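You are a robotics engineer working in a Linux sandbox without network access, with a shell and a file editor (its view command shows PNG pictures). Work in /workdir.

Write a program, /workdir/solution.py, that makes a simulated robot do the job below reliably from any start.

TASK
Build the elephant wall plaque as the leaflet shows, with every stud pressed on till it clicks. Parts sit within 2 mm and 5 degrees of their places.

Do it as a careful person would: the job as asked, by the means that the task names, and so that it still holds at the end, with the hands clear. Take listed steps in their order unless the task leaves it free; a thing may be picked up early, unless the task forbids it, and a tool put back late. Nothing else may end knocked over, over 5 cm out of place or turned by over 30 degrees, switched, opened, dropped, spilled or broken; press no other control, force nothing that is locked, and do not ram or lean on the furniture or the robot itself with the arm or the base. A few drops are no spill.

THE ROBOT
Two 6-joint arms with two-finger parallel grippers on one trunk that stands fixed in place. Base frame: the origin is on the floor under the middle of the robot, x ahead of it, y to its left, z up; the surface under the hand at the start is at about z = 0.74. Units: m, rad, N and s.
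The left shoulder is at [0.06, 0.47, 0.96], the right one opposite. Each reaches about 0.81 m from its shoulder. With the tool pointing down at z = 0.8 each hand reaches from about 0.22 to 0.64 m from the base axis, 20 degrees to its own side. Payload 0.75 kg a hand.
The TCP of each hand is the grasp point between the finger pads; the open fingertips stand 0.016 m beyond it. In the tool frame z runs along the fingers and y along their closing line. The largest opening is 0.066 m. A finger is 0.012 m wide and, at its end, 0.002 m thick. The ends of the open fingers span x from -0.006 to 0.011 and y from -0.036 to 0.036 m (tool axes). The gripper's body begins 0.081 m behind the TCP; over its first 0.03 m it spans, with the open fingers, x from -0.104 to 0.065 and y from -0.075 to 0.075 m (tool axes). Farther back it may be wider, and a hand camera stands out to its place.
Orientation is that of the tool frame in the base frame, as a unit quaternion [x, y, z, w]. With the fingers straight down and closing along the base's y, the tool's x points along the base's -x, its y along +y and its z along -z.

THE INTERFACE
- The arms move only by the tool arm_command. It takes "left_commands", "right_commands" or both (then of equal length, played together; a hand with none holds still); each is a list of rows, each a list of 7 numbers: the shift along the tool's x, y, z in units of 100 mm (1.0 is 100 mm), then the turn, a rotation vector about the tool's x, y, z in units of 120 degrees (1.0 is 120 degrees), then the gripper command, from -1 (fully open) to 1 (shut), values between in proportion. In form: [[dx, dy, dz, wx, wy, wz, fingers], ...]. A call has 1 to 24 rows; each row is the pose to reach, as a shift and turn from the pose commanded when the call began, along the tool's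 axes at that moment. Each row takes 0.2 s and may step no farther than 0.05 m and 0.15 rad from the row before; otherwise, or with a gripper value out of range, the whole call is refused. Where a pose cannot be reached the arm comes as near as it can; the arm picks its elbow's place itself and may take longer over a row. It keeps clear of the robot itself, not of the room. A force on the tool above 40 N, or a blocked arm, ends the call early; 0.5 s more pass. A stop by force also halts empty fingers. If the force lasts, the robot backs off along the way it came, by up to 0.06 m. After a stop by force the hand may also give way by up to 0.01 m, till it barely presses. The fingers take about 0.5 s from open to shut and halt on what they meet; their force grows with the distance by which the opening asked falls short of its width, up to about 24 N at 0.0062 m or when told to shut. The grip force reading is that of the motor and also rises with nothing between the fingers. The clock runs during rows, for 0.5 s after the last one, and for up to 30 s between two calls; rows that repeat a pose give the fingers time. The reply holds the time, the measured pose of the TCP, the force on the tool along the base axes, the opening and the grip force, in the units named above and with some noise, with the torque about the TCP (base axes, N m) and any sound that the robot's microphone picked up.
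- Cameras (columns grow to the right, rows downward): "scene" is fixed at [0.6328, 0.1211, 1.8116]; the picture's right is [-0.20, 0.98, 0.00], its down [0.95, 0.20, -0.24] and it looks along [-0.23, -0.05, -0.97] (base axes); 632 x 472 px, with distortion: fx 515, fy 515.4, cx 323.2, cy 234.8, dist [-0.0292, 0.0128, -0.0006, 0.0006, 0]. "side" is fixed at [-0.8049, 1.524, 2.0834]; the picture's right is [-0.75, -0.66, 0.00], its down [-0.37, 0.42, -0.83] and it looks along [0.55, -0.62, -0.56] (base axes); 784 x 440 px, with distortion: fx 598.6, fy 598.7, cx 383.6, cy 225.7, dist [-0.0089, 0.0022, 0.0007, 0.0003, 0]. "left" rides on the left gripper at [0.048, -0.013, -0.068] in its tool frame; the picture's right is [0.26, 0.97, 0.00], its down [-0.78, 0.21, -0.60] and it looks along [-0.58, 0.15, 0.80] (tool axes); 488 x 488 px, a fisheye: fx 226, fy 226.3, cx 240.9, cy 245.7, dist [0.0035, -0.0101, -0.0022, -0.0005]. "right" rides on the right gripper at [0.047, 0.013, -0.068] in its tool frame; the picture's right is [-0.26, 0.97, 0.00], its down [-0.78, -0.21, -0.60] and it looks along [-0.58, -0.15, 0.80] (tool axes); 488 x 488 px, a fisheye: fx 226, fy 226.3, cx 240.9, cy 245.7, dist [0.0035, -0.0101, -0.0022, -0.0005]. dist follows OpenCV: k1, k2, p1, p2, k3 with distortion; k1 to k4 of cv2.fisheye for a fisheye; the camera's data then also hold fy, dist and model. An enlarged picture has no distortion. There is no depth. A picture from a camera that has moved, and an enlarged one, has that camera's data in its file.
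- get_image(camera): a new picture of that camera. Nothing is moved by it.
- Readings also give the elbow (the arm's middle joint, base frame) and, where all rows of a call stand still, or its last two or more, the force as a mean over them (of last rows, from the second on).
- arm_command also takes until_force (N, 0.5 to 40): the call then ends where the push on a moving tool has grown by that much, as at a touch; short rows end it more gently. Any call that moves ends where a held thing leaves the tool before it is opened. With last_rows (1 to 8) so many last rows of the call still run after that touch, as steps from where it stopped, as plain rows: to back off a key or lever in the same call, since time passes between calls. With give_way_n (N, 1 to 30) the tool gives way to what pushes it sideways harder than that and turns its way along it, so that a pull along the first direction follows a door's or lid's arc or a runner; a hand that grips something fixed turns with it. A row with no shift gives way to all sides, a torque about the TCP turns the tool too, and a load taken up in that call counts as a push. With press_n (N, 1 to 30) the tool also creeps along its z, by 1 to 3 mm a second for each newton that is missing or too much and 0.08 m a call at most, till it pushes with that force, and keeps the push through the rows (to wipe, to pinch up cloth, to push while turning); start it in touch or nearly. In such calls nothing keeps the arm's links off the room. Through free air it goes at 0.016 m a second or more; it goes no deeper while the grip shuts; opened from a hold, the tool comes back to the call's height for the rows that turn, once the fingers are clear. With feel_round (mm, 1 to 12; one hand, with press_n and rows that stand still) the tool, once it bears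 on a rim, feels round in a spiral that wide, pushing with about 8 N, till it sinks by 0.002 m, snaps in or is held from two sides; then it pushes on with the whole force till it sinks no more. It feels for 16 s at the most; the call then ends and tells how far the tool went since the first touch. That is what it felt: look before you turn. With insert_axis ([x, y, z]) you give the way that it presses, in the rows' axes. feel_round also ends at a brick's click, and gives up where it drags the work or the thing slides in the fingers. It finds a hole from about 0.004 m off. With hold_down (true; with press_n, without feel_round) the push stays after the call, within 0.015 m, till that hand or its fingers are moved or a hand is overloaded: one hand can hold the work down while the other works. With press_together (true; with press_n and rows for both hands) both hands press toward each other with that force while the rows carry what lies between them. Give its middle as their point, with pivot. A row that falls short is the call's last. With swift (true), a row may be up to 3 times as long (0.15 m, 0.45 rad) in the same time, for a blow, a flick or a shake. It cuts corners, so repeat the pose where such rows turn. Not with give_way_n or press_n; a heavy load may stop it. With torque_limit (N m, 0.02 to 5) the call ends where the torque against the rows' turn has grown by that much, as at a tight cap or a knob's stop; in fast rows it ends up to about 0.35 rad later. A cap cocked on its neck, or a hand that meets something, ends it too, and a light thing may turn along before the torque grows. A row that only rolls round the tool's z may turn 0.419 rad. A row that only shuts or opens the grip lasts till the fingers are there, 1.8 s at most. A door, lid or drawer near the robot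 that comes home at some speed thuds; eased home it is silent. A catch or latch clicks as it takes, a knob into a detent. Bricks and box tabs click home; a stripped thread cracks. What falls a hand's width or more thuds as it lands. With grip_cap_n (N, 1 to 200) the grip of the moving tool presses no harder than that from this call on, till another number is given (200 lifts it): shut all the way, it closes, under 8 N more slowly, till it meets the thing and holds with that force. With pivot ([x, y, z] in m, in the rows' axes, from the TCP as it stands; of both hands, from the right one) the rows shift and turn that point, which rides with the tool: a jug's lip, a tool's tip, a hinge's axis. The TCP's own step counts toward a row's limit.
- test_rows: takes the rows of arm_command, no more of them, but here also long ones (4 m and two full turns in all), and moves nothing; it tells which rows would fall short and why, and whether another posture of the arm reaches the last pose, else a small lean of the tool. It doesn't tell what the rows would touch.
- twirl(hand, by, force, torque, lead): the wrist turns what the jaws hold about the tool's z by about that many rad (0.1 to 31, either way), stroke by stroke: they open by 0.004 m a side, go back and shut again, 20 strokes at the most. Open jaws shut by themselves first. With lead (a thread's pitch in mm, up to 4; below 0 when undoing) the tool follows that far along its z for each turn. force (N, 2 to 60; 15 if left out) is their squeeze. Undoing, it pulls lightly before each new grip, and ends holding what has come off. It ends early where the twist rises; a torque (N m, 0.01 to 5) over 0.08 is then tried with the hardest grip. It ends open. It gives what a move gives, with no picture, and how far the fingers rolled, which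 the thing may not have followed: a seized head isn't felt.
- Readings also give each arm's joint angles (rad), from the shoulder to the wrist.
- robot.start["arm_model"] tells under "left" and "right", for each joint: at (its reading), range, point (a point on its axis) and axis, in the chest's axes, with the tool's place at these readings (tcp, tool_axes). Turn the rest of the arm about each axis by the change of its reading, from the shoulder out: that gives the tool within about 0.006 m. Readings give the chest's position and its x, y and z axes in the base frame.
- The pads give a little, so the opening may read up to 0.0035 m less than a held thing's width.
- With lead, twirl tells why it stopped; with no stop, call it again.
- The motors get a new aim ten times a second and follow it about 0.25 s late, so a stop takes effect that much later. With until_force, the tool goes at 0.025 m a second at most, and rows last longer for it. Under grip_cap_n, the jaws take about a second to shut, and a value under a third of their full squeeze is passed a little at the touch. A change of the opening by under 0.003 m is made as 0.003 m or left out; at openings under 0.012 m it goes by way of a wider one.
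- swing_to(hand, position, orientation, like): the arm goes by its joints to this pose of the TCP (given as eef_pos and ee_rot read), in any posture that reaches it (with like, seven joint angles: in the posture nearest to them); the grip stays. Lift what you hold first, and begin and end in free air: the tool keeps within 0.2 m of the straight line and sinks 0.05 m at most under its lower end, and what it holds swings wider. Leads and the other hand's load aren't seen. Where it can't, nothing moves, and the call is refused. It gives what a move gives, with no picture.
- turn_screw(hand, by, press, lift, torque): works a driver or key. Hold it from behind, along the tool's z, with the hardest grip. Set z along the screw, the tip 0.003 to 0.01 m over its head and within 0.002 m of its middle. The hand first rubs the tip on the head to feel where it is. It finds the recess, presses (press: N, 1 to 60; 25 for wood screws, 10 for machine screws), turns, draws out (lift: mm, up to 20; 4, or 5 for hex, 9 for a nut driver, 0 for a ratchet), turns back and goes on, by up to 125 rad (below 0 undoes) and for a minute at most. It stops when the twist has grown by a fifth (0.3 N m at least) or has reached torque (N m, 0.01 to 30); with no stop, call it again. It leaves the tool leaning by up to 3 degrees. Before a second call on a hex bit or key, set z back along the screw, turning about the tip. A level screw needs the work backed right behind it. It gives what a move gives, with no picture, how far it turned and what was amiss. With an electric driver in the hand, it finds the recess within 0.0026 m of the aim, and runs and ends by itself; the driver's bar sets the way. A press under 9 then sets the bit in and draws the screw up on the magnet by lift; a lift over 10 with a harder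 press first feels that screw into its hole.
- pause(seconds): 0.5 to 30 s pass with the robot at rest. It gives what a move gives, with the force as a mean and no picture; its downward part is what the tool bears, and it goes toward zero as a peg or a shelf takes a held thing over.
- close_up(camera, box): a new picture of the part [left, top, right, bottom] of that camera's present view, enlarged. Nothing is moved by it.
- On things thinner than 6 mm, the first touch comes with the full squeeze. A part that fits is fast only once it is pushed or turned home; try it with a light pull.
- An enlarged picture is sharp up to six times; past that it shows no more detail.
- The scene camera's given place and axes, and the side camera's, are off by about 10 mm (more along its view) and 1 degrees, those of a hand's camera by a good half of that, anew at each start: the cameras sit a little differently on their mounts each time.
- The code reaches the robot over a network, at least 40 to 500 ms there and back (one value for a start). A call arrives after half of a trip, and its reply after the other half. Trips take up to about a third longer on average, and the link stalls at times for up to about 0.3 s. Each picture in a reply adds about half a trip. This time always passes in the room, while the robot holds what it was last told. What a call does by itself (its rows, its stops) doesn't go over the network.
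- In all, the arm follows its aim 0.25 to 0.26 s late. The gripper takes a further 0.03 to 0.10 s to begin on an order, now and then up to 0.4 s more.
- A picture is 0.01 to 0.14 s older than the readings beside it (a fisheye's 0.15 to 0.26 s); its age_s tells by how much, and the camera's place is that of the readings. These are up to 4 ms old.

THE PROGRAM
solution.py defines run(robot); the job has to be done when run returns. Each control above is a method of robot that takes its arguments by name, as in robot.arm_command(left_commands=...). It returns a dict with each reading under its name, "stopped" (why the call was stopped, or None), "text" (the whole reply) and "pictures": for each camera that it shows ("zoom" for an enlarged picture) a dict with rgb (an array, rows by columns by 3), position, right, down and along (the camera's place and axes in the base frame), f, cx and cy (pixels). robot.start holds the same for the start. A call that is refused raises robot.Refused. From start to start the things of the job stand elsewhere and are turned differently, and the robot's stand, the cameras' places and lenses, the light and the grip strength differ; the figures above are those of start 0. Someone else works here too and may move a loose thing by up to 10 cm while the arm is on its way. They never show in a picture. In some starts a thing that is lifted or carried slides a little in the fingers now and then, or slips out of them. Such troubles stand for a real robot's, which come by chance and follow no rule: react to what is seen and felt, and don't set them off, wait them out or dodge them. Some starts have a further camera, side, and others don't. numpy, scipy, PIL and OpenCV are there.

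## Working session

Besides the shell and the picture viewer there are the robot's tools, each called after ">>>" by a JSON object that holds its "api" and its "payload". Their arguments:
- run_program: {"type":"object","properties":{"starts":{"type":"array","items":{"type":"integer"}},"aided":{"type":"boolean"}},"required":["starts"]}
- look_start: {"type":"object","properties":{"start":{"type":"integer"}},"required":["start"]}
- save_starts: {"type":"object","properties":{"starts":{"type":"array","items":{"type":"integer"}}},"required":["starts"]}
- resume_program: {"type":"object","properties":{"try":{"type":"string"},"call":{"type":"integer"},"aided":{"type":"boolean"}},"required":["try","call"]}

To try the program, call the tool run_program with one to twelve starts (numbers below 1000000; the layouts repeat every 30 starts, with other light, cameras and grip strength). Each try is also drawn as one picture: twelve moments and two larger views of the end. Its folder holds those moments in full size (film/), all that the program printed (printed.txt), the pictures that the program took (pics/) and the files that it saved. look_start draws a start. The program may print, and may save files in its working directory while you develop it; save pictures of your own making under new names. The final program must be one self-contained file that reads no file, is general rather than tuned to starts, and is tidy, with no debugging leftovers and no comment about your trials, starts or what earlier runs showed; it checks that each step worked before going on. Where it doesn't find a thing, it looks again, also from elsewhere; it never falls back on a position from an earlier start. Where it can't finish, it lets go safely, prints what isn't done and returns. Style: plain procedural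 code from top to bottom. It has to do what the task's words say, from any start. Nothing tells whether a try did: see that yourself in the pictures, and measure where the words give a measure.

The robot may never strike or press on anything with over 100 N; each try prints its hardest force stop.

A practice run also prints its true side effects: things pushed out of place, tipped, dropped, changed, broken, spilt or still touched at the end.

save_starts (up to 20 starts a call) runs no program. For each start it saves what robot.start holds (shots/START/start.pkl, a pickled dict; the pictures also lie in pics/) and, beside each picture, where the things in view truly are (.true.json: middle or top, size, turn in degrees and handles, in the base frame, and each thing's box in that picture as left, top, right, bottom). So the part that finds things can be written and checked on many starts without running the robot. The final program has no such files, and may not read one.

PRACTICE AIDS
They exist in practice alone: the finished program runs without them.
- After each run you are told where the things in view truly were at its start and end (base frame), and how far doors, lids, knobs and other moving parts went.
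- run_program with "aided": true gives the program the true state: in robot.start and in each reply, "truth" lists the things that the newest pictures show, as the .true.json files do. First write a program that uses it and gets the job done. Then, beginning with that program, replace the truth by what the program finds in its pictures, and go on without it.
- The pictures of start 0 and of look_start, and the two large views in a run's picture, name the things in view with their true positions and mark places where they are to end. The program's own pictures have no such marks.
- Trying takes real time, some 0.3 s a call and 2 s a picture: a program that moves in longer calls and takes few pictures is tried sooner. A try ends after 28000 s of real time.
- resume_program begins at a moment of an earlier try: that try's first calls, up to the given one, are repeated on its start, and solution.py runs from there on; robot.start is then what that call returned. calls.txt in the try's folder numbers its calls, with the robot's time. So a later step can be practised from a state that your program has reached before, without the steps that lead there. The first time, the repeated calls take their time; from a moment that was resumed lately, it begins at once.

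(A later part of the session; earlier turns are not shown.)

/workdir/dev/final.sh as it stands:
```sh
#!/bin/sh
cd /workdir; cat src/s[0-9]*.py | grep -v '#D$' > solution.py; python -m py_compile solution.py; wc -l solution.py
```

```bash
cd /workdir && sh dev/final.sh; wc -l solution.py src/*.py; awk 'length>120{print FILENAME": "FNR": "length}' solution.py; cat dev/y6.py; cat dev/y7.py; cat dev/x_.py
```

```text
2105 solution.py
  2105 solution.py
    12 src/s0_head.py
   280 src/s1_models.py
   222 src/s2_vision.py
   124 src/s3_kin.py
   233 src/s4_move.py
   467 src/s5_look.py
   170 src/s6_plan.py
   581 src/s7_work.py
    57 src/s9_run.py
  4251 total
job = run
_rng = np.random.default_rng()
KINDS = ["mirror stud", "yellow stud", "black stud"] * 2
def tilts(robot, kind="stud"):
    r = robot.get_image(camera="scene")
    return [(t["centre"], t.get("tilt")) for t in r.get("truth", []) if kind in t["name"] and t.get("tilt", 0) > 25]
def upset(robot, kind):
    thing = choose(robot, kind); poses = grasps(kind)[0]
    costs = np.array([taking_costs(arm, thing, obstacles(thing)) for arm in ARMS.values()])
    costs += 30 * (np.arange(len(poses)) % len(LEANS) != 0)
    which, index = np.unravel_index(costs.argmin(), costs.shape); arm = list(ARMS.values())[which]
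    pick_up(robot, arm, thing, index)
    turn = np.array([0, 0, 0, 0, -0.85, 0])
    end = tipping_pose(arm, turn); above = raised(end @ twist(-turn), 70)
    travel(robot, arm, above, rest=0); move(robot, arm, raised(end, 45), raised(end, 20)); sink(robot, arm, end, TIP, [], 3); ease(robot, arm)
    grip(robot, arm, arm["width"] + 16)
    WORK["doubt"], arm["load"], arm["thing"] = end[:3, 3], None, None
    forget(thing); WORK["dropped"].add(kind)
    move(robot, arm, raised(end @ flat(z=-40), 20), raised(end @ flat(z=-40), 70), above)
    old = [t for t in WORK["loose"]]
    clear_up(robot)
    return end[:3, 3]
def build(robot):
    for n, kind in enumerate(KINDS):
        todo, troubled, flip = True, False, n >= 3
        for k in range(10):
            try:
                if troubled: clear_up(robot); troubled = False
                if todo:
                    todo = False; spot = upset(robot, kind); dbg("UPSET", kind, tilts(robot))
                mine = [t for t in WORK["loose"] if t["kind"].endswith(kind)]
                odd = sorted(mine, key=lambda t: (t["kind"] == kind, norm(t["T"][:2, 3] - WORK.get("spot", spot)[:2])))
                if not odd: dbg("NONE"); break
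                thing = odd[0]
                if "inspected" not in thing: inspect(robot, thing, kind)
                if thing["kind"] == kind:
                    dbg("FLAT after", k, "known", known(kind), "of", needed(kind))
                    if len(odd) < 2 or odd[1]["kind"] == kind: break
                    continue
                if flip and thing["kind"].startswith(SIDE): thing["T"] = thing["T"] @ flat(yaw=np.pi); flip = False; dbg("(flipped on purpose)")
                turn_over(robot, thing); spot = WORK["last"]; dbg("TURNED", kind, tilts(robot))
            except (RuntimeError, robot.Refused) as trouble:
                dbg("TROUBLE", trouble); troubled = True
_lr = look_round
def look_round(robot, point):
    WORK["last"] = point; _lr(robot, point)
def run(robot):
    robot = Spy(robot)
    try:
        job(robot)
    except BaseException as e:
        import traceback; print(traceback.format_exc()[-600:])
    finally:
        dump(robot)
LIMIT = 420
def run(robot):
    robot = Spy(robot)
    try:
        restore(SNAP)
        del STEPS[10:]
        build(robot)
    except BaseException as e:
        import traceback; print(traceback.format_exc()[-600:])
    finally:
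        dump(robot)
from util import *
L=loadlog('059_start136'); WORK['loose']=[]
for kind in ('ear','howdah','cloth','leg','mirror stud',OVER+'ear',SIDE+'black stud'):
  arm=ARMS['left']; S=arm['true']['points'][1]; row=[]
  for d in (640,660,680,700,720,735,745,755,765):
    a=b=0
    for yaw in np.radians(np.arange(0,360,30)):
        th={'kind':kind,'T':flat(S[0]+d*np.cos(-.2),S[1]+d*np.sin(-.2),743,yaw)}
        a+=not out_of_reach(th); b+=taking_costs(arm,th,obstacles(th),0).min()<2000
    row.append('%d:%d/%d'%(d,a,b))
  print(kind,row)
th={'kind':'ear','T':[e for e in L[:28] if e['pics']][-1]['pics']['zoom']['fit'][1]['T']}
c=taking_costs(arm,th,obstacles(th),0); print(deg(th['T']),c.min(), len(c))
P=th['T']@grasps('ear')[0]; s=np.array([stretch(arm['true'],p) for p in P]); k=np.argsort(s)[:6]; print(s[k], wrist_bends(arm['true'],P[k])[2], np.degrees(-np.arcsin(P[k,2,0])), [carry(p,BULK)[:,2].min()-WORK['plaque'][2,3] for p in P[k]])
```

```bash
cd /workdir && cat src/s6_plan.py
```

```text
# ---------------------------------------------------------------- choosing a hand and a grip

LEANS = np.radians([-25, -17, -9, 0, 9, 17, 24, 30])
FAR_LEANS = np.radians([34, 42, 47, 51])
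LAST_RESORT = 1000                              # the added cost of these, which only serve to fetch a far thing
BULK = lifted(box(-104, -45, 65, 45), -81)      # the corners of the gripper's body, in the tool frame
HULL = np.array([(x, side * y, z) for x, y, z in ((-3, 42, 8), (-90, 8, -113), (28, 28, -91)) for side in (1, -1)])
STAND = np.array([200, 880])                    # the robot keeps the hull ahead of this x or above this z


def pinches(model):
    """Pairs of opposite sides to close on: the middle, the closing line's angle, the width and a cost if unsure."""
    if "radius" in model:
        return [(np.zeros(2), angle, 2 * model["radius"], 0) for angle in np.radians(np.arange(0, 360, 15))]
    (edge, outward), found = walk(model["edge"], 1.0), {}
    outward = np.roll(outward, 1, 0) + outward + np.roll(outward, -1, 0)
    outward /= norm(outward, axis=1)[:, None]
    spans = edge[None] - edge[:, None]
    widths = norm(spans, axis=-1) + 1e-9
    square = np.minimum((spans * outward[None]).sum(-1), -(spans * outward[:, None]).sum(-1)) / widths
    for i, j in np.argwhere((square > 0.975) & (widths > 12) & (widths < 60)):
        middle, angle, half = (edge[i] + edge[j]) / 2, np.arctan2(*spans[i, j][::-1]), widths[i, j] / 2
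        along, across = carry(inv(flat(*middle, 0, angle)), lifted(edge))[:, :2].T
        if np.abs(along[(np.abs(across) < 8) & (np.abs(along) < half + 10)]).max() < half + 1:
            touching = [((np.abs(along - side) < 0.7) & (np.abs(across) < 5)).sum() for side in (half, -half)]
            unsure = sum(3 / min(count, 8) for count in touching) - 0.75 + 60 * (1 - square[i, j])
            key = (round(angle / 0.3), *np.round(middle / 8))
            if key not in found or unsure < found[key][3]:
                found[key] = (middle, angle, 2 * half, unsure)
    return list(found.values())


def grasps(kind):
    """The tool's poses in a thing's frame, with their widths and costs.

    The fingertips stay above its foot, and near its holes, where a rubbing pin can't tip it."""
    model = KIT[kind]
    if "grasps" not in model:
        found = []
        hold = model.get("hold", model["thick"])
        for middle, angle, width, unsure in model.get("pinches") or pinches(model):
            lever = (middle - model["holes"].mean(0)) @ [np.sin(angle), -np.cos(angle)]
            for lean in np.r_[model.get("leans", LEANS), FAR_LEANS]:
                T = leaning((0, 0, 0), angle - np.pi / 2, lean)
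                tip = np.r_[middle + 2.5 * T[:2, 2], 2.3 + 6.5 * abs(np.sin(lean)) - hold]
                cost = (lean / (0.27 if lean > 0 else 0.5)) ** 2 + (lever / 14) ** 2 + unsure + max(0, width - 54) / 4
                found.append((pose(T[:3, :3], tip - T[:3, :3] @ TIP), width, cost + LAST_RESORT * (lean in FAR_LEANS)))
        model["grasps"] = [np.array(column) for column in zip(*found)]
    return model["grasps"]


def obstacles(but):
    """Points on the upper edges of all that stands on the table, except one thing."""
    pins = [lifted(circle((x, y), 3, 6), z) for x, y, height in PINS.values() for z in np.arange(height, 0, -7)]
    plaque = carry(WORK["plaque"], np.vstack(pins + [lifted(walk(KIT["plaque"]["line"], 5)[0])]))
    return np.vstack([plaque] + [outline_of(thing)[::2] for thing in WORK["loose"] + fitted() if thing is not but])


def elbow_room(poses, widths, points):
    """For each pose of the tool, how far a finger could move outward before the hand touched one of the points."""
    points, back = points[norm(points - poses[:, :3, 3].mean(0), axis=1) < 190], inv(poses).astype(np.float32)
    x, y, z = np.moveaxis(back[:, :3, :3] @ points.T.astype(np.float32) + back[:, :3, 3:], 1, 0)
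    up, half = float(TIP[2]) - z, widths[:, None].astype(np.float32) / 2
    beside = (up > -0.8) & (x > -8.5 - 0.15 * up) & (x < 11 + 0.32 * up) & (np.abs(y) > half - 1)
    room = np.where(beside, np.abs(y) - half - 1.5 - 0.4 * up, 30)
    by_body = (z < -74) & (x > -110) & (x < 70) & (np.abs(y) < 80)
    by_camera = (z < -52) & (x > 15) & (x < 80) & (np.abs(y) < 50)
    return np.where(by_body | by_camera, -1, room).min(1, initial=30)


def reach_costs(arm, poses, weight, margin=1):
    """How hard each pose is for an arm: far out, near a joint's limit or the robot's stand, or past the work."""
    out = poses[:, :3, :3] @ WRIST + poses[:, :3, 3] - arm["true"]["points"][1]
    length = np.maximum(norm(out, axis=1), norm(out + [0, 0, 55 * margin], axis=1))
    forearm, _, bend = wrist_bends(arm["true"], poses)
    x, y, z = np.einsum("nji,nj->in", poses[:, :3, :3], forearm)
    roll = np.abs(np.arctan2(y, -x))
    shoulder = upper_arm(out) + arm["true"]["at"][1] - arm["told"]["at"][1]
    hull, bulk = (np.einsum("nij,mj->nmi", poses[:, :3, :3], points) + poses[:, None, :3, 3] for points in (HULL, BULK))
    q = posture(arm["true"], drawn_in(arm["true"], leaning(poses[:, :3, 3].mean(0))))
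    told = carry(forward(arm["told"], q)[0] @ inv(forward(arm["true"], q)[0]), hull)
    clear = (np.minimum(hull, told)[..., ::2] - STAND).max(2).min(1)
    far = np.maximum(carry(WORK["plaque"], lifted(KIT["plaque"]["line"]))[:, 0].max() - 25, poses[:, 0, 3] + 10)
    past = (bulk[..., 0] - 0.3 * (bulk[..., 2] - WORK["plaque"][2, 3])).max(1) - far
    cost = (weight * (np.maximum(length - 490, 0) / 46) ** 2 + (np.maximum(past, 0) / 15) ** 2
            + (np.maximum(28 - clear, 0) / 6) ** 2 + np.maximum(roll - 2.5, 0) * 3)
    within_reach = ((length < STRETCH + 5 * (1 - margin)) & (roll < 2.98 - 0.18 * margin) & (bend > BEND + 0.1 * margin)
                    & (shoulder < arm["told"]["range"][1, 1] - 0.02 * margin) & (clear > -8)
                    & (np.arccos(z.clip(-1, 1)) < arm["told"]["range"][4, 1] - 0.1 * (1 + margin))
                    & (bulk[..., 2].min(1) > WORK["plaque"][2, 3]))
    return np.where(within_reach, cost, np.inf)


def grasp_costs(arm, kind, T, points, weight, margin=1):
    """The cost of each grasp of a thing that lies at T."""
    poses, widths, _ = grasps(kind)
    costs = reach_costs(arm, T @ poses, weight, margin)
    near = np.isfinite(costs)
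    if near.any():
        room = elbow_room(T @ poses[near], widths[near], points)
        costs[near] += np.where(room > 2.5, (np.maximum(10 - room, 0) / 3) ** 2, np.inf)
    return costs


def resting_places(kind, points):
    """Poses on the plaque, or on its first layer of parts, where a thing can be laid down for another grip."""
    model, places = KIT[kind], []
    heights = np.full((400, 400), -9, np.float32)
    for shape, place in [(KIT["plaque"]["line"], flat())] + [(KIT[other]["edge"], at) for other, at in WORK["fitted"]]:
        cv2.fillPoly(heights, [np.round(carry(place, lifted(shape))[:, :2]).astype(np.int32) + 200], place[2, 3])
    for x, y, z in sorted(carry(inv(WORK["plaque"]), points).tolist(), key=lambda point: point[2]):
        if z > heights[tuple(np.clip([round(y) + 200, round(x) + 200], 0, 399))] + 2:
            cv2.circle(heights, (round(x) + 200, round(y) + 200), 1, z, -1)
    middle = model["edge"].mean(0)
    ground = lifted(np.vstack([(model["edge"][::2] - middle) * share + middle for share in (1, 0.7, 0.35)]))
    for level in (0, THICK):
        free = cv2.distanceTransform((heights < level + 1).astype(np.uint8), cv2.DIST_L2, 3)
        firm = cv2.erode((heights > level - 1).astype(np.uint8), np.ones((5, 5)))
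        for x in np.linspace(-132, 132, 19):
            for y in np.linspace(-88, 88, 13):
                for yaw in np.radians(np.arange(0, 360, 30) if "marks" in model else [0]):
                    place = flat(x, y, level + model["thick"], yaw)
                    spots = tuple(np.clip(carry(place, ground)[:, 1::-1].T + 200, 0, 399).astype(int))
                    borne = firm[spots] > 0
                    if (borne.mean() > (0.5 if "marks" in model else 0.97) and free[spots].min() > 7
                            and norm(ground[borne, :2].mean(0) - middle) < 4):
                        places.append(place)
    return places


def turns_of(kind, place):
    """The poses that are as good as this one: a stud may be turned any way."""
    return [place @ flat(yaw=yaw) for yaw in np.radians([0] if "marks" in KIT[kind] else np.arange(0, 360, 15))]


def cheapest_end(arm, kind, place, points, weight):
    """For each grasp, the least cost of holding a thing at a place on the plaque."""
    costs = grasp_costs(arm, kind, WORK["plaque"] @ place, points, weight)
    if "radius" in KIT[kind]:
        costs = costs.reshape(-1, len(LEANS) + len(FAR_LEANS))
        costs = np.tile(costs.min(0), len(costs))
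    return costs


def taking_costs(arm, thing, points, margin=1):
    """The cost of each way to pick up a loose thing."""
    kind = thing["kind"]
    return (grasps(kind)[2] + grasp_costs(arm, kind, thing["T"], points, 0.3, margin) + thing.get("rim", 0)
            + SHUNNED.get((kind, arm["hand"]), 0))


def plan(thing, place):
    """The best first leg of a thing's way: cost, arm, grasp, and the place on the plaque where that leg ends."""
    kind, points = thing["kind"], obstacles(thing)
    own = grasps(kind)[2]
    take = {hand: taking_costs(arm, thing, points) for hand, arm in ARMS.items()}
    give = {hand: cheapest_end(arm, kind, place, points, 1) for hand, arm in ARMS.items()}
    options = [(take[hand] + give[hand], hand, place) for hand in ARMS]
    if min(costs.min() for costs, _, _ in options) > 5:
        rests = resting_places(kind, points)
        shoulders = [arm["true"]["points"][1] for arm in ARMS.values()]
        rests.sort(key=lambda rest: norm((WORK["plaque"] @ rest)[:3, 3] - shoulders, axis=1).max())
        for rest in rests[:60] + rests[60::len(rests) // 40 + 1]:
            there = {hand: cheapest_end(arm, kind, rest, points, 0.3) for hand, arm in ARMS.items()}
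            second = min((own + there[hand] + give[hand]).min() for hand in ARMS)
            options += [(take[hand] + there[hand] + second + 3, hand, rest) for hand in ARMS]
    costs, hand, end = min(options, key=lambda option: option[0].min())
    return costs.min(), ARMS[hand], costs.argmin(), end
```

```bash
cd /workdir && cat src/s7_work.py | head -330
```

```text
# ---------------------------------------------------------------- finding things again

def look_at(robot, point, arms, shun=None, distance=220):
    """Brings one of these arms' cameras over a point, turned away from the pose shun.  Returns that arm."""
    poses, costs = [], []
    for yaw in np.radians(np.arange(0, 360, 30)):
        for lean in (-0.35, 0, 0.35):
            for slant in (0.25, 0.55):
                turn, ray = leaning((0, 0, 0), yaw, lean)[:3, :3], np.array([-np.sin(slant), 0, np.cos(slant)])
                poses.append(pose(turn, point - turn @ ([48, 0, -68] + distance * ray)))
                sameness = 0 if shun is None else turn[:, 1] @ shun[:3, 1]
                costs.append(20 * (1 + (turn @ ray)[2]) + 2 * slant + 4 * sameness)
    poses = np.array(poses)
    costs = np.array([costs + reach_costs(arm, poses, 0.3) for arm in arms])
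    which, best = np.unravel_index(costs.argmin(), costs.shape)
    take_turn(robot, arms[which])
    travel(robot, arms[which], drawn_in(arms[which]["true"], poses[best]))
    return arms[which]


def forget(*things):
    WORK["loose"] = [other for other in WORK["loose"] if not any(other is thing for thing in things)]


def look_round(robot, point):
    """Looks anew at the things round a point, and from a second side if any are missing."""
    forget(*[thing for thing in WORK["loose"] if norm(thing["T"][:2, 3] - point[:2]) < 60])
    point, shun = np.r_[point[:2], WORK["plaque"][2, 3]], None
    for _ in range(2):
        if any(lacking(kind) for kind in KIT):
            arm = look_at(robot, point, list(ARMS.values()), shun)
            grip(robot, arm, 66)
            search(robot, arm, [kind for kind in KIT if lacking(kind)], point, 190)
            shun = tool(arm)
    dbg("look round", point, " ".join("%s%.2f" % (t["kind"][:3], t["merit"]) for t in WORK["loose"]))  #D


def refind_plaque(robot, arm):
    """Measures the plaque from high above, wherever it has got to."""
    shun = None
    if arm["thing"] is None:
        grip(robot, arm, 66)
    for _ in range(3):
        look_at(robot, WORK["plaque"][:3, 3], [arm], shun)
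        picture, shun = shoot(robot, arm), tool(arm)
        found = seek_plaque(picture, WORK["plaque"][2, 3])
        if found is not None:
            shift_plaque(found)
        if watch_plaque(picture):
            return
    raise RuntimeError("the plaque isn't to be seen")


def choose(robot, kind):
    """The loose thing of this kind to take next.  If none is known, the table is searched."""
    for x, strips in ((420, (200, 340, 480)), (560, (120, 270, 420)), (300, (0, 170, 340)), (480, (0, 270, 560))):
        for arm in ARMS.values():
            if not known(kind):
                grip(robot, arm, 66)
                survey(robot, arm, strips, x)
    things = [thing for thing in WORK["loose"] if thing["kind"].endswith(kind)]
    if not things:
        WORK["loose"] = []
        WORK["dropped"].add(kind)
        raise RuntimeError(f"no {kind} is to be seen")
    return max(things, key=lambda thing: (thing["merit"] > WELL_SEEN, on_plaque(thing), thing["merit"]))


def on_plaque(thing):
    return (np.abs(carry(inv(WORK["plaque"]), thing["T"][:3, 3])[:2]) < KIT["plaque"]["line"].max(0)).all()


# ---------------------------------------------------------------- handling

LYING = (6, 6, 2, 0.01, 0.01, 0.15)         # how far a thing may be from where it was seen before
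STANDING = (6, 6, 5, 0.05, 0.02, 0.15)      # the same, if it stands on its edge
HELD = (4, 4, 2, 0.08, 0.08, 0.12)          # how far it may have shifted in the fingers
PLACED = (1.5, 1.5, 6, 0.06, 0.06, 0.04)    # how far it may be from its seat on the pins
HANDY = np.array([(345, -20), (455, 200)])  # the corners of the region where the plaque is easy to reach
LEEWAY = 34                                 # how far the plaque may be slid toward it


def room_for(T, width, thing):
    """How much wider than a thing the fingers may open with the tool at T."""
    return 2 * np.clip(elbow_room(T[None], np.array([width]), obstacles(thing))[0] - 1.5, 2, 9)


def mind_rim(picture, thing, index):
    """Makes the grasps dearer where a tray's rim is in the fingers' way.  Returns the room that one of them has."""
    poses, widths, _ = grasps(thing["kind"])
    room = elbow_room(thing["T"] @ poses, widths, rim_near(picture, thing))
    if room[index] < 4 and "rim" not in thing:
        thing["rim"] = np.maximum(7 - room, 0) ** 2 / 4
        raise RuntimeError(f"a tray's rim is in the way beside the {thing['kind']}")
    return room[index]


def distrust(thing):
    """Strikes a thing off the list, and asks for another look at where it seemed to be."""
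    forget(thing)
    WORK["missed"].append(thing)
    WORK["doubt"] = thing["T"][:3, 3]


def find_again(robot, arm, picture, thing):
    """Measures a loose thing from close by.  One that is already fitted doesn't count."""
    seen = measure(robot, arm, picture, thing["kind"], thing["T"], STANDING if thing["kind"].startswith(UP) else LYING)
    if seen is None or any(norm(gap(other["T"], seen)[:3]) < 6 for other in fitted()):
        distrust(thing)
        raise RuntimeError(f"the {thing['kind']} isn't where it was")
    thing["T"] = seen


def inspect(robot, thing, kind):
    """Looks closely whether a stud stands on its foot or on its top, or which way it lies on its side."""
    middle, fits = carry(thing["T"], (0, 0, -KIT[thing["kind"]]["thick"] / 2)), []
    arm = look_at(robot, middle, list(ARMS.values()), distance=155)
    grip(robot, arm, 66)
    closer = zoom(robot, arm, middle + lifted(circle((0, 0), 20)))
    for form in forms_of(kind):
        model, free = KIT[form], form.startswith(SIDE)
        for yaw in np.radians(np.arange(0, 360 if free else 1, 30)):
            T = raised(flat(*middle, yaw), model["thick"] / 2)
            prior = (T, (6, 6, 5, 0.01, 0.01, 0.3 if free else 1e-4))
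            rough = refine(model, closer, T, [(10, 12), (6, 8), (3, 6), (2, 4)], prior, match_outline)["T"]
            starts = [rough @ flat(*spot) for spot in np.vstack([(0, 0), circle((0, 0), 0.8, 4)])]
            fits.append(dict(most(refine(model, closer, T, RINGS, prior, match_rings) for T in starts), kind=form))
    fit = max(fits, key=lambda fit: fit["share"])
    closer["fit"] = (fit["kind"], fit); closer["asked"] = (kind, middle); dbg("INSPECT", thing["kind"], "->", fit["kind"], deg(fit["T"]), np.array([f["share"] for f in fits]))  #D
    if fit["share"] < 0.55:
        distrust(thing)
        raise RuntimeError(f"the {kind} isn't where it was")
    thing.pop("rim", None)
    thing.update(kind=fit["kind"], T=fit["T"], inspected=True)


def pick_up(robot, arm, thing, index):
    """Takes a loose thing by one of its grasps and lifts it."""
    kind, (poses, widths, _) = thing["kind"], grasps(thing["kind"])
    grasp, width = poses[index], widths[index]
    alike = norm(poses[:, :2, 3] - grasp[:2, 3], axis=1) / 8 + 3 * (1 - np.abs(poses[:, :2, 1] @ grasp[:2, 1])) < 1
    SHUNNED[kind, arm["hand"]] = SHUNNED.get((kind, arm["hand"]), 0) + 2 * alike
    take_turn(robot, arm)
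    arm["opening"] = min(66, width + room_for(thing["T"] @ grasp, width, thing))
    travel(robot, arm, raised(thing["T"] @ grasp, 38))
    for height in (16, 0):
        picture = shoot(robot, arm)
        find_again(robot, arm, picture, thing)
        if height:
            if not on_plaque(thing):
                arm["opening"] = min(arm["opening"], width + 2 * max(4, mind_rim(picture, thing, index) - 1.5))
            move(robot, arm, raised(thing["T"] @ grasp, height))
    WORK["doubt"] = thing["T"][:3, 3]
    left = sink(robot, arm, thing["T"] @ grasp, TIP, [9], 1.5)
    if left > 3:
        raise RuntimeError(f"the fingers don't get down beside the {kind}")
    grip(robot, arm, 0)
    dbg("picked", kind, "left %.1f" % left, "width %.1f/%.1f" % (arm["width"], width))  #D
    if not -4.5 < arm["width"] - width < 3:
        grip(robot, arm, width + 10)
        raise RuntimeError(f"the fingers have missed the {kind}")
    arm["load"], arm["thing"] = inv(tool(arm)) @ thing["T"], thing
    WORK["doubt"] = None
    thing.pop("rim", None)
    if not on_plaque(thing):
        WORK["vacant"].append(thing["T"][:2, 3])
    move(robot, arm, raised(tool(arm), 30))
    watch_load(robot, arm, shoot(robot, arm))


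def pull_out(robot, thing):
    """Pulls a part away from the robot's stand with a fingertip in its middle hole, and a little back for room."""
    holes, corner = KIT[thing["kind"]]["holes"], TIP + [-4, 0, 0]
    hole, hook = lifted(holes[norm(holes, axis=1).argmin()]), leaning((-1, 0, 0), 0, LEANS[0]) @ flat(*-corner)
    arm = ARMS["left" if thing["T"][1, 3] > 0 else "right"]
    take_turn(robot, arm)
    arm["opening"] = 66
    travel(robot, arm, raised(flat(*carry(thing["T"], hole)) @ hook, 35))
    find_again(robot, arm, shoot(robot, arm), thing)
    goal, arm["opening"] = flat(*carry(thing["T"], hole)) @ hook, 0
    WORK["doubt"] = thing["T"][:3, 3]
    move(robot, arm, raised(goal, 12))
    sink(robot, arm, raised(goal, -2.5), corner, [3.5], 1, 6.5)
    drag(robot, arm, (np.clip(282 - thing["T"][0, 3], 30, 60), 0))
    drag(robot, arm, (-12, 0))
    ease(robot, arm)
    move(robot, arm, raised(tool(arm), 45))
    forget(*[other for other in WORK["loose"] if norm(other["T"][:2, 3] - thing["T"][:2, 3]) < 150])
    WORK["doubt"] = None
    look_round(robot, thing["T"][:3, 3] + [80, 0, 0])


def bare_side(robot, arm):
    """On which side along the tool's y a part that is held on edge has its bare face.  The camera sees one face."""
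    side, top = np.sign(arm["camera"][1, 3]), carry(arm["load"], [(0, along, 0) for along in range(-24, 25, 3)])
    face = carry(tool(arm), top + [0, side * THICK / 2, 7])
    painted = np.median(likeness_at(zoom(robot, arm, face), KIT[arm["thing"]["kind"]]["colour"], face))
    dbg("FACE %.2f" % painted)  #D
    return -side if painted > 0.46 else side


def tipping_pose(arm, turn):
    """The pose in which a hand, turned from upright by this twist, has its load on or over a free spot of the table."""
    points, poses, options = obstacles(arm["thing"]), [], []
    back = 1.55 if "radius" in KIT[arm["thing"]["kind"]] else 1     # a stud that will lie on its side is taken again
    for yaw in np.radians(np.arange(0, 360, 10)):
        T = leaning((0, 0, 0), yaw) @ twist(turn)
        held = carry(T @ arm["load"], KIT[arm["thing"]["kind"]]["rims"].reshape(-1, 3))
        height = WORK["plaque"][2, 3] - min(held[:, 2].min() + 15, carry(T, BULK)[:, 2].min() - 6)
        poses.append(flat(*-held[:, :2].mean(0), height) @ T)
    step = 12 if arm["thing"]["kind"].endswith("stud") else 45
    around = np.vstack([(0, 0), circle((0, 0), step, 8), circle((0, 0), 2 * step, 8)])
    for spot in WORK["vacant"]:
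        for shift in np.vstack([lifted(around), lifted(around, 14)]):
            ends, free = flat(*lifted(spot) + shift) @ poses, norm(points[:, :2] - spot - shift[:2], axis=1).min()
            way = [raised(ends @ twist(-share * turn), 70 * share ** 0.4) for share in np.linspace(0, back, 6)]
            costs = reach_costs(arm, np.vstack(way + [raised(ends @ flat(z=-40), 70)]), 0.3).reshape(7, -1).max(0)
            brink = max(0, WORK["vacant"][0][0] - spot[0] - shift[0])      # toward the table's near edge
            costs += norm(shift * [1, 1, 3]) / 20 + (max(0, 60 - free) / 15) ** 2 + (brink / 10) ** 2
            for T in WORK["tipped"]:
                costs += 4 * (norm(ends[:, :3, 3] - T[:3, 3], axis=1) < 70) + 4 * (ends[:, :3, 2] @ T[:3, 2] > 0.8)
            costs[elbow_room(raised(ends, 6), np.zeros(len(ends)), points) < 0] = np.inf
            if np.isfinite(costs.min()):
                options.append((costs.min(), ends[costs.argmin()]))
    if not options:
        raise RuntimeError(f"there is no room to turn the {arm['thing']['kind']}")
    dbg("END %.1f" % min(cost for cost, _ in options), len(options))  #D
    return min(options, key=lambda option: option[0])[1]


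def set_down(robot, arm, turn, opening):
    """Sets the held thing on a free spot with the hand turned from upright by this twist, and looks how it lies."""
    end = tipping_pose(arm, turn)
    dbg("END", end[:3, 3], end[:3, 2], posture(arm["true"], end))  #D
    above = raised(end @ twist(-turn), 70)
    WORK["tipped"].append(end)
    travel(robot, arm, above, rest=0)
    move(robot, arm, raised(end, 45), raised(end, 20))
    sink(robot, arm, end, TIP, [], 3)
    ease(robot, arm)
    grip(robot, arm, opening)
    forget(arm["thing"])
    WORK["doubt"], WORK["tipped"], arm["load"], arm["thing"] = end[:3, 3], [], None, None
    move(robot, arm, raised(end @ flat(z=-40), 20), raised(end @ flat(z=-40), 70), above)
    clear_up(robot)


def take_cheapest(robot, thing, costs, limit):
    """Picks a thing up with the hand and the grasp that cost least.  Returns that arm and the grasp's lean."""
    which, index = np.unravel_index(costs.argmin(), costs.shape)
    arm, grasp = list(ARMS.values())[which], grasps(thing["kind"])[0][index]
    dbg("TAKE", thing["kind"], arm["hand"], "%.1f" % costs.min(), deg(thing["T"]), grasp[:3, 2], np.degrees(-np.arcsin(grasp[2, 0])).round(), "%.0f" % stretch(arm["true"], thing["T"] @ grasp))  #D
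    if costs.min() > limit:
        distrust(thing)
        raise RuntimeError(f"no hand can take the {thing['kind']}")
    pick_up(robot, arm, thing, index)
    return arm, -np.arcsin(grasp[2, 0])


def out_of_reach(thing):
    return all(norm(thing["T"][:3, 3] - arm["true"]["points"][1]) > 620
               and taking_costs(arm, thing, obstacles(thing)).min() > LAST_RESORT for arm in ARMS.values())


def fetch(robot, thing):
    """Takes a thing that lies far out, with the hand leaning outward, and sets it down nearer."""
    costs = np.array([taking_costs(arm, thing, obstacles(thing), 0) for arm in ARMS.values()])
    arm, lean = take_cheapest(robot, thing, costs, 2 * LAST_RESORT)
    set_down(robot, arm, np.array([0, 0, 0, 0, -min(lean, 0.6), 0]), arm["width"] + 14)


def turn_over(robot, thing):
    """Takes a thing that lies on its face, edge or side, tips it past its balance and lets it topple.

    A stud is pinched with the hand leaning one way and set down with it leaning the other, a quarter turn on."""
    kind, poses, turn = thing["kind"], grasps(thing["kind"])[0], np.array([0, 0, 0, 0, -1.4, 0])
    costs = np.array([taking_costs(arm, thing, obstacles(thing)) for arm in ARMS.values()])
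    on_face = kind.startswith(OVER) and not kind.endswith("stud")
    if on_face:     # it topples best where it hangs so far from the fingers that it reaches the table
        hangs = np.array([carry(twist(turn) @ inv(T), KIT[kind]["rims"][0])[:, 2].max() for T in poses])
        costs += np.maximum(carry(twist(turn), BULK)[:, 2].max() + 15 - hangs, 0) / 4
    elif kind.startswith(SIDE):
        costs += 20 * (poses[:, 0, 2] > 0)      # these would stand it on its top
    arm, lean = take_cheapest(robot, thing, costs, LAST_RESORT)
    if kind.startswith(UP):
        turn = np.array([0, 0, 0, 0.85 * bare_side(robot, arm), 0, 0])
    elif not on_face:
        turn[4] = -0.73 if lean < 0 else 0.65
    set_down(robot, arm, turn, 66 if on_face else arm["width"] + 16)


def watch_load(robot, arm, picture):
    """Measures how the held thing sits in the fingers."""
    kind = arm["thing"]["kind"]
    seen = measure(robot, arm, picture, kind, tool(arm) @ arm["load"], HELD) if arm["width"] > 6 else None
    if seen is None:
        raise RuntimeError(f"the {kind} has slipped")
    arm["load"] = inv(tool(arm)) @ seen


def overhang(arm):
    """How far the fingertips stand out below the held thing's foot."""
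    corners = TIP + [(x, side * arm["width"] / 2, 0) for x in (-4, 6.5) for side in (1, -1)]
    return max(0, -carry(inv(arm["load"]), corners)[:, 2].min() - KIT[arm["thing"]["kind"]]["thick"])


def easiest(arm, places):
    """Of several places on the plaque for the held thing, the easiest one for the hand."""
    poses = WORK["plaque"] @ np.array(places) @ inv(arm["load"])
    costs = reach_costs(arm, poses, 1)
    near = np.argsort(costs)[:60]
    room = np.array([elbow_room(poses[[k]], np.array([arm["width"]]), obstacles(arm["thing"]))[0] for k in near])
    roll = np.array([posture(arm["true"], poses[k])[5] for k in near])
    costs = costs[near] + (np.maximum(10 - room, 0) / 3) ** 2 + 0.1 * roll ** 2
    return places[near[costs.argmin()]], costs.min()


def hover(robot, arm, place, height):
    """Brings the held thing over a place on the plaque, which may have been moved.  Returns a picture from there."""
    travel(robot, arm, raised(WORK["plaque"] @ place @ inv(arm["load"]), height))
    picture = shoot(robot, arm)
    if not watch_plaque(picture):
        refind_plaque(robot, arm)
        travel(robot, arm, raised(WORK["plaque"] @ place @ inv(arm["load"]), height))
        picture = shoot(robot, arm)
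        watch_plaque(picture, 2)
    return picture
```

```bash
cd /workdir && cat src/s7_work.py | tail -n +331; cat src/s9_run.py
```

```text
def line_up(robot, arm, place, spread):
    """Looks at the plaque and at the held thing.  Returns the tool's pose that puts the thing at its place."""
    picture = shoot(robot, arm)
    watch_plaque(picture, spread)
    watch_load(robot, arm, picture)
    return WORK["plaque"] @ place @ inv(arm["load"])


def let_go(robot, arm, height=32):
    """Opens the fingers a little and lifts them clear."""
    thing = arm["thing"]
    ease(robot, arm)
    thing["T"] = tool(arm) @ arm["load"]
    grip(robot, arm, arm["width"] + 1 + min(9, room_for(tool(arm), arm["width"] + 1, thing)))
    arm["load"] = arm["thing"] = None
    move(robot, arm, raised(tool(arm), height))


def lay_down(robot, arm, places):
    """Lays the held thing on the plaque, to be taken up anew, or else back where it was taken."""
    thing = arm["thing"]
    places = [place for place in places if all(norm(place[:2, 3] - spot) > 25 for spot in WORK["tried"])]
    place, cost = easiest(arm, places) if places and len(WORK["tried"]) != 3 else (None, np.inf)
    if not np.isfinite(cost):
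        place = inv(WORK["plaque"]) @ thing["T"]
    WORK["tried"].append(place[:2, 3])
    if np.isfinite(cost):
        picture = hover(robot, arm, place, 45)
    else:
        travel(robot, arm, raised(thing["T"] @ inv(arm["load"]), 45))
        picture = shoot(robot, arm)
    seen = measure(robot, arm, picture, thing["kind"], tool(arm) @ arm["load"], HELD)
    if seen is not None:
        arm["load"] = inv(tool(arm)) @ seen
    goal = raised(WORK["plaque"] @ place @ inv(arm["load"]), overhang(arm))
    move(robot, arm, raised(goal, 14))
    if sink(robot, arm, goal, arm["load"][:3, 3], [1], 2.5) > 5 and len(WORK["tried"]) < 4:
        raise RuntimeError(f"the {thing['kind']} can't be laid down there")
    WORK["tried"].clear()
    let_go(robot, arm)
    thing["T"] = flat(*thing["T"][:2, 3], (WORK["plaque"] @ place)[2, 3], yaw_of(thing["T"]))


def hole_heights(kind, T, place):
    """How far each hole of a thing at T is above its seat, and how far off its pin."""
    holes = lifted(KIT[kind]["holes"], -KIT[kind]["thick"])
    misses = carry(inv(WORK["plaque"]) @ T, holes) - carry(place, holes)
    return misses[:, 2], norm(misses[:, :2], axis=1)


def put_on(robot, arm, place, pins):
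    """Lowers the held thing over its pins, as far as it slides."""
    kind = arm["thing"]["kind"]
    model, foot = KIT[kind], place[2, 3] - KIT[kind]["thick"]
    enough, seat, skid, slant = (1.5, 0, np.inf, 0.025) if "marks" in model else (2, 1.2, 1.4, 0.045)
    gates = np.array([PINS[pin][2] - foot for pin in pins])
    lead = lifted(np.average(model["holes"], 0, gates ** 4), -model["thick"])
    watch_load(robot, arm, hover(robot, arm, place, max(gates.max() + 14, 55 - foot)))
    goal, height = WORK["plaque"] @ place @ inv(arm["load"]), gates.max() + 7
    for offset in ((0, 0), (0, 0), (0, 0), (0.7, 0), (-0.4, 0.6), (-0.4, -0.6)):
        dbg("overhang %.1f" % overhang(arm))  #D
        if overhang(arm) > gates.min() - 3.5 or not np.isfinite(reach_costs(arm, goal[None], 1, 0)[0]):
            raise RuntimeError(f"the {kind} sits too badly in the fingers")
        for _ in range(3):
            rising = tool(arm)[2, 3] < goal[2, 3] + height + 4
            move(robot, arm, *[raised(goal, height + 6)] * int(rising), raised(goal, height))
            goal = line_up(robot, arm, place, 1)
            turn = gap(tool(arm), goal)[3:]
            dbg("lined up", deg(inv(WORK["plaque"] @ place) @ tool(arm) @ arm["load"]))  #D
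            if norm(turn[:2]) < slant and abs(turn[2]) * np.ptp(model["holes"], axis=0).max() < 0.8:
                break
        descent = flat(*offset, seat) @ goal, carry(arm["load"], lead), list(gates - seat), 0.6, 8, skid
        left = sink(robot, arm, *descent)
        if np.abs(left + seat - gates + 0.9).min() < 1.3:
            wriggle(robot, arm, descent[1])
            left = sink(robot, arm, *descent)
        if left < enough and hole_heights(kind, tool(arm) @ arm["load"], place)[1].max() < skid + 0.6:
            return
        ease(robot, arm)
        goal = line_up(robot, arm, place, 1.5)
        heights, misses = hole_heights(kind, tool(arm) @ arm["load"], place)
        dbg("STUCK", heights, deg(inv(WORK["plaque"] @ place) @ tool(arm) @ arm["load"]))  #D
        if (heights.max() < enough + 1 or (heights < gates - 3).all()) and misses.max() < skid:
            return
        height = gates.max() + 6 if "radius" in model else min(heights.max(), gates.max()) + 6
    WORK["doubt"] = (WORK["plaque"] @ place)[:3, 3]
    raise RuntimeError(f"the {kind} doesn't go on its pins")


def push_on(robot, arm, thing, near, force, depth):
    """Pushes a thing down with a corner of the shut fingertips, as near to a point of its top as there is room."""
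    model = KIT[thing["kind"]]
    if "marks" in model:
        spots = np.mgrid[-90:90:4, -40:40:4].reshape(2, -1).T
        spots = spots[[depth_in(model["edge"], spot) > 4.5 for spot in spots]]
    else:
        spots = near[None] / max(1, norm(near) / (model["radius"] - 3))
    spots = carry(thing["T"], lifted(spots[np.argsort(norm(spots - near, axis=1))[:30]]))
    poses, corners, costs = [], [], []
    for yaw in np.radians(np.arange(0, 360, 20)):
        for lean in LEANS[LEANS != 0]:
            turn, corner = leaning((0, 0, 0), yaw, lean)[:3, :3], TIP + [6.5 if lean > 0 else -4, 0, 0]
            poses += [pose(turn, spot - turn @ corner) for spot in spots]
            corners += [corner] * len(spots)
            costs += list(0.2 * np.arange(len(spots)) + (lean / 0.3) ** 2 - turn[:, 1] @ tool(arm)[:3, 1])
    poses = np.array(poses)
    room = elbow_room(poses, np.zeros(len(poses)), obstacles(thing))
    costs = costs + reach_costs(arm, poses, 0.6) + 3 * np.maximum(3 - room, 0)
    goal, corner = poses[costs.argmin()], corners[costs.argmin()]
    dbg("push on %.1f lean %.0f" % (costs.min(), np.degrees(np.arcsin(goal[2, 0]))))  #D
    arm["opening"] = 0
    move(robot, arm, raised(goal, 36), raised(goal, 10))
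    sink(robot, arm, raised(goal, -1.5), corner, [2.5], 1, 4.5)
    press(robot, arm, corner, force, depth)
    move(robot, arm, raised(tool(arm), 35), rest=0)
    grip(robot, arm, 50)


def make_sure(robot, arm, thing, place, pins, clicks):
    """Looks whether a thing is on its pins, and pushes a part down to its seat and a stud till it clicks."""
    kind = thing["kind"]
    is_stud = "radius" in KIT[kind]
    gates = np.array([PINS[pin][2] for pin in pins]) - place[2, 3] + KIT[kind]["thick"]
    for attempt in range(5):
        if is_stud and WORK["clicks"] > clicks:
            return
        picture = shoot(robot, arm)
        watch_plaque(picture, 2)
        seen = measure(robot, arm, picture, kind, WORK["plaque"] @ place, PLACED)
        seen = measure(robot, arm, picture, kind, thing["T"], PLACED) if seen is None else seen
        if seen is None:
            break
        thing["T"] = seen
        heights, misses = hole_heights(kind, seen, place)
        dbg("CHECK", kind, heights, misses)  #D
        if misses.max() > 2 + 0.1 * heights.max() or (heights > gates - 1).any():
            break
        if (attempt > 0 and heights.max() < 0.65) if is_stud else heights.max() < 1.3:
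            return
        near = np.average(KIT[kind]["holes"], 0, np.maximum(heights, 0.1) ** 2)
        if is_stud:
            near = carry(inv(seen) @ WORK["plaque"], place[:3, 3] + [0, 0, heights[0]])[:2]
        push_on(robot, arm, thing, near, 29 if is_stud else 14, heights.max() + 5)
    if is_stud and WORK["clicks"] > clicks:
        return
    WORK["doubt"] = thing["T"][:3, 3] if seen is None else None
    raise RuntimeError(f"the {kind} doesn't sit at its place")


def advance(robot, kind, place, pins):
    """Takes a thing one leg of its way.  Says whether it now sits at its place."""
    slide_plaque(robot)
    thing = choose(robot, kind)
    if kind in WORK["dropped"] and kind.endswith("stud") and "inspected" not in thing:
        inspect(robot, thing, kind)
    if out_of_reach(thing):
        fetch(robot, thing)
        return False
    if thing["kind"] != kind:
        turn_over(robot, thing)
        return False
    cost, arm, index, end = plan(thing, place)
    dbg("PLAN", kind, arm["hand"], "%.1f" % cost, np.degrees(-np.arcsin(grasps(kind)[0][index][2, 0])).round(), "final" if end is place else deg(end), "at", grasps(kind)[0][index][:2, 3].round(), "%.0f" % np.degrees(yaw_of(grasps(kind)[0][index])))  #D
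    if cost > 8 and thing["T"][0, 3] < 265 and "marks" in KIT[kind] and not on_plaque(thing):
        pull_out(robot, thing)
        return False
    if cost > LAST_RESORT:
        distrust(thing)
        forget(*filter(on_plaque, WORK["loose"]))
        raise RuntimeError(f"no hand can bring the {kind} to its place")
    pick_up(robot, arm, thing, index)
    SHUNNED.clear()
    if end is not place:
        lay_down(robot, arm, turns_of(kind, end))
        return False
    place, clicks = easiest(arm, turns_of(kind, place))[0], WORK["clicks"]
    put_on(robot, arm, place, pins)
    let_go(robot, arm)
    make_sure(robot, arm, thing, place, pins, clicks)
    WORK["fitted"].append((kind, place))
    forget(thing, *[other for other in WORK["loose"] if other["kind"].endswith(kind) and not needed(kind)])
    return True


def clear_up(robot):
    """After a trouble: empties the hands, lifts them, and looks again where things may have changed."""
    for arm in ARMS.values():
        ease(robot, arm)
        if flipped(arm):
            park(robot, arm)
        if arm["thing"] is not None and arm["width"] > 6:
            lay_down(robot, arm, resting_places(arm["thing"]["kind"], obstacles(arm["thing"])))
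        elif arm["thing"] is not None:
            WORK["doubt"] = (tool(arm) @ arm["load"])[:3, 3]
            WORK["dropped"].add(arm["thing"]["kind"])
            forget(arm["thing"])
            arm["load"] = arm["thing"] = None
        low = WORK["plaque"][2, 3] + 62 - carry(tool(arm), TIP)[2]
        if low > 5:
            move(robot, arm, raised(tool(arm), low))
    point, WORK["doubt"] = WORK["doubt"], None
    if point is not None:
        look_round(robot, point)


def hardest_place():
    """The cost of reaching the hardest of the places that are still open."""
    places = [(grasps(kind), place_of(kind, layers, pins)) for kind, layers, pins in STEPS[len(WORK["fitted"]):]]
    return max(min((own + reach_costs(arm, WORK["plaque"] @ place @ poses, 1)).min() for arm in ARMS.values())
               for (poses, _, own), place in places)


def plaque_shift():
    """How the plaque should be slid into easier reach: no more than LEEWAY in all, unless a place is out of reach."""
    here, slid = WORK["plaque"][:2, 3], sum(WORK["slides"], np.zeros(2))
    wanted = slid + LEEWAY * np.sign(np.clip(here, *HANDY) - here)
    shift = wanted / max(1, norm(wanted) / max(LEEWAY, norm(slid))) - slid
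    if norm(shift) < 15 and hardest_place() > 30:
        return np.clip(HANDY.mean(0) - here, -30, 30)
    return shift


def slide_plaque(robot):
    """Slides the plaque, if need be, by a pin near its middle or by the cloth that sits on that pin."""
    shift, places = plaque_shift(), dict(WORK["fitted"])
    if norm(shift) < 15 or len(WORK["slides"]) > 5:
        return
    WORK["slides"].append(np.zeros(2))
    kind, handle = ("cloth", places["cloth"]) if "cloth" in places else ("pin", flat(*PINS["front back"]))
    poses, widths, own = grasps(kind)
    ends = [end @ WORK["plaque"] @ handle @ poses for end in (flat(), flat(*shift))]
    costs = np.array([own + widths / 5 + sum(reach_costs(arm, end, 0.5) for end in ends) for arm in ARMS.values()])
    which, index = np.unravel_index(costs.argmin(), costs.shape)
    arm, grasp, opening = list(ARMS.values())[which], handle @ poses[index], min(66, widths[index] + 18)
    dbg("SLIDE", kind, shift, "%.1f" % costs.min(), deg(WORK["plaque"]))  #D
    take_turn(robot, arm)
    arm["opening"] = opening
    travel(robot, arm, raised(WORK["plaque"] @ grasp, 45))
    if watch_plaque(shoot(robot, arm)):
        move(robot, arm, raised(WORK["plaque"] @ grasp, 22))
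        if sink(robot, arm, WORK["plaque"] @ grasp, TIP, [15], 1.5) < 4:
            grip(robot, arm, 0)
            start = tool(arm)
            drag(robot, arm, shift)
            ease(robot, arm)
            WORK["slides"][-1] = shift
            WORK["plaque"] = flat(*gap(start, tool(arm))[:2]) @ WORK["plaque"]
            grip(robot, arm, opening)
        move(robot, arm, raised(tool(arm), 45))
    refind_plaque(robot, arm)


# ---------------------------------------------------------------- the job

def get_ready(robot):
    """Finds the plaque, learns the arms' errors on it and finds the things in the trays."""
    left, right = ARMS.values()
    WORK["plaque"] = find_plaque(robot)
    calibrate(robot, left)
    survey(robot, left, (200, 340, 480))
    for _ in range(3):      # the arms agree only if the plaque has stayed put meanwhile
        calibrate(robot, right)
        before = WORK["plaque"]
        refind_plaque(robot, left)
        dbg("agree", gap(before, WORK["plaque"])[:3])  #D
        if norm(gap(before, WORK["plaque"])[:2]) < 6:
            break
    survey(robot, right, (200, 340, 480))


def build(robot):
    """Works through the leaflet.  Stops at a step that fails in all its tries."""
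    for kind, layers, pins in STEPS[len(WORK["fitted"]):]:
        snapshot()  #D
        troubled = False
        for _ in range(14):
            try:
                if troubled:
                    clear_up(robot)
                    troubled = False
                if advance(robot, kind, place_of(kind, layers, pins), pins):
                    break
            except (RuntimeError, robot.Refused) as trouble:
                print(f"Trying again: {trouble}.")
                dbg("TROUBLE", trouble)  #D
                troubled = True
        else:
            return


def run(robot):
    set_up(robot)
    try:
        get_ready(robot)
        build(robot)
    except (RuntimeError, robot.Refused) as trouble:
        print(f"Giving up: {trouble}.")
    for _ in range(5):
        try:
            clear_up(robot)
            for arm in ARMS.values():
                park(robot, arm)
            break
        except (RuntimeError, robot.Refused) as trouble:
            print(f"The hands aren't drawn back yet: {trouble}.")
    missing = [kind for kind, _, _ in STEPS[len(WORK["fitted"]):]]
    print("Not fitted: " + ", ".join(missing) + "." if missing else "The plaque is built.")
```

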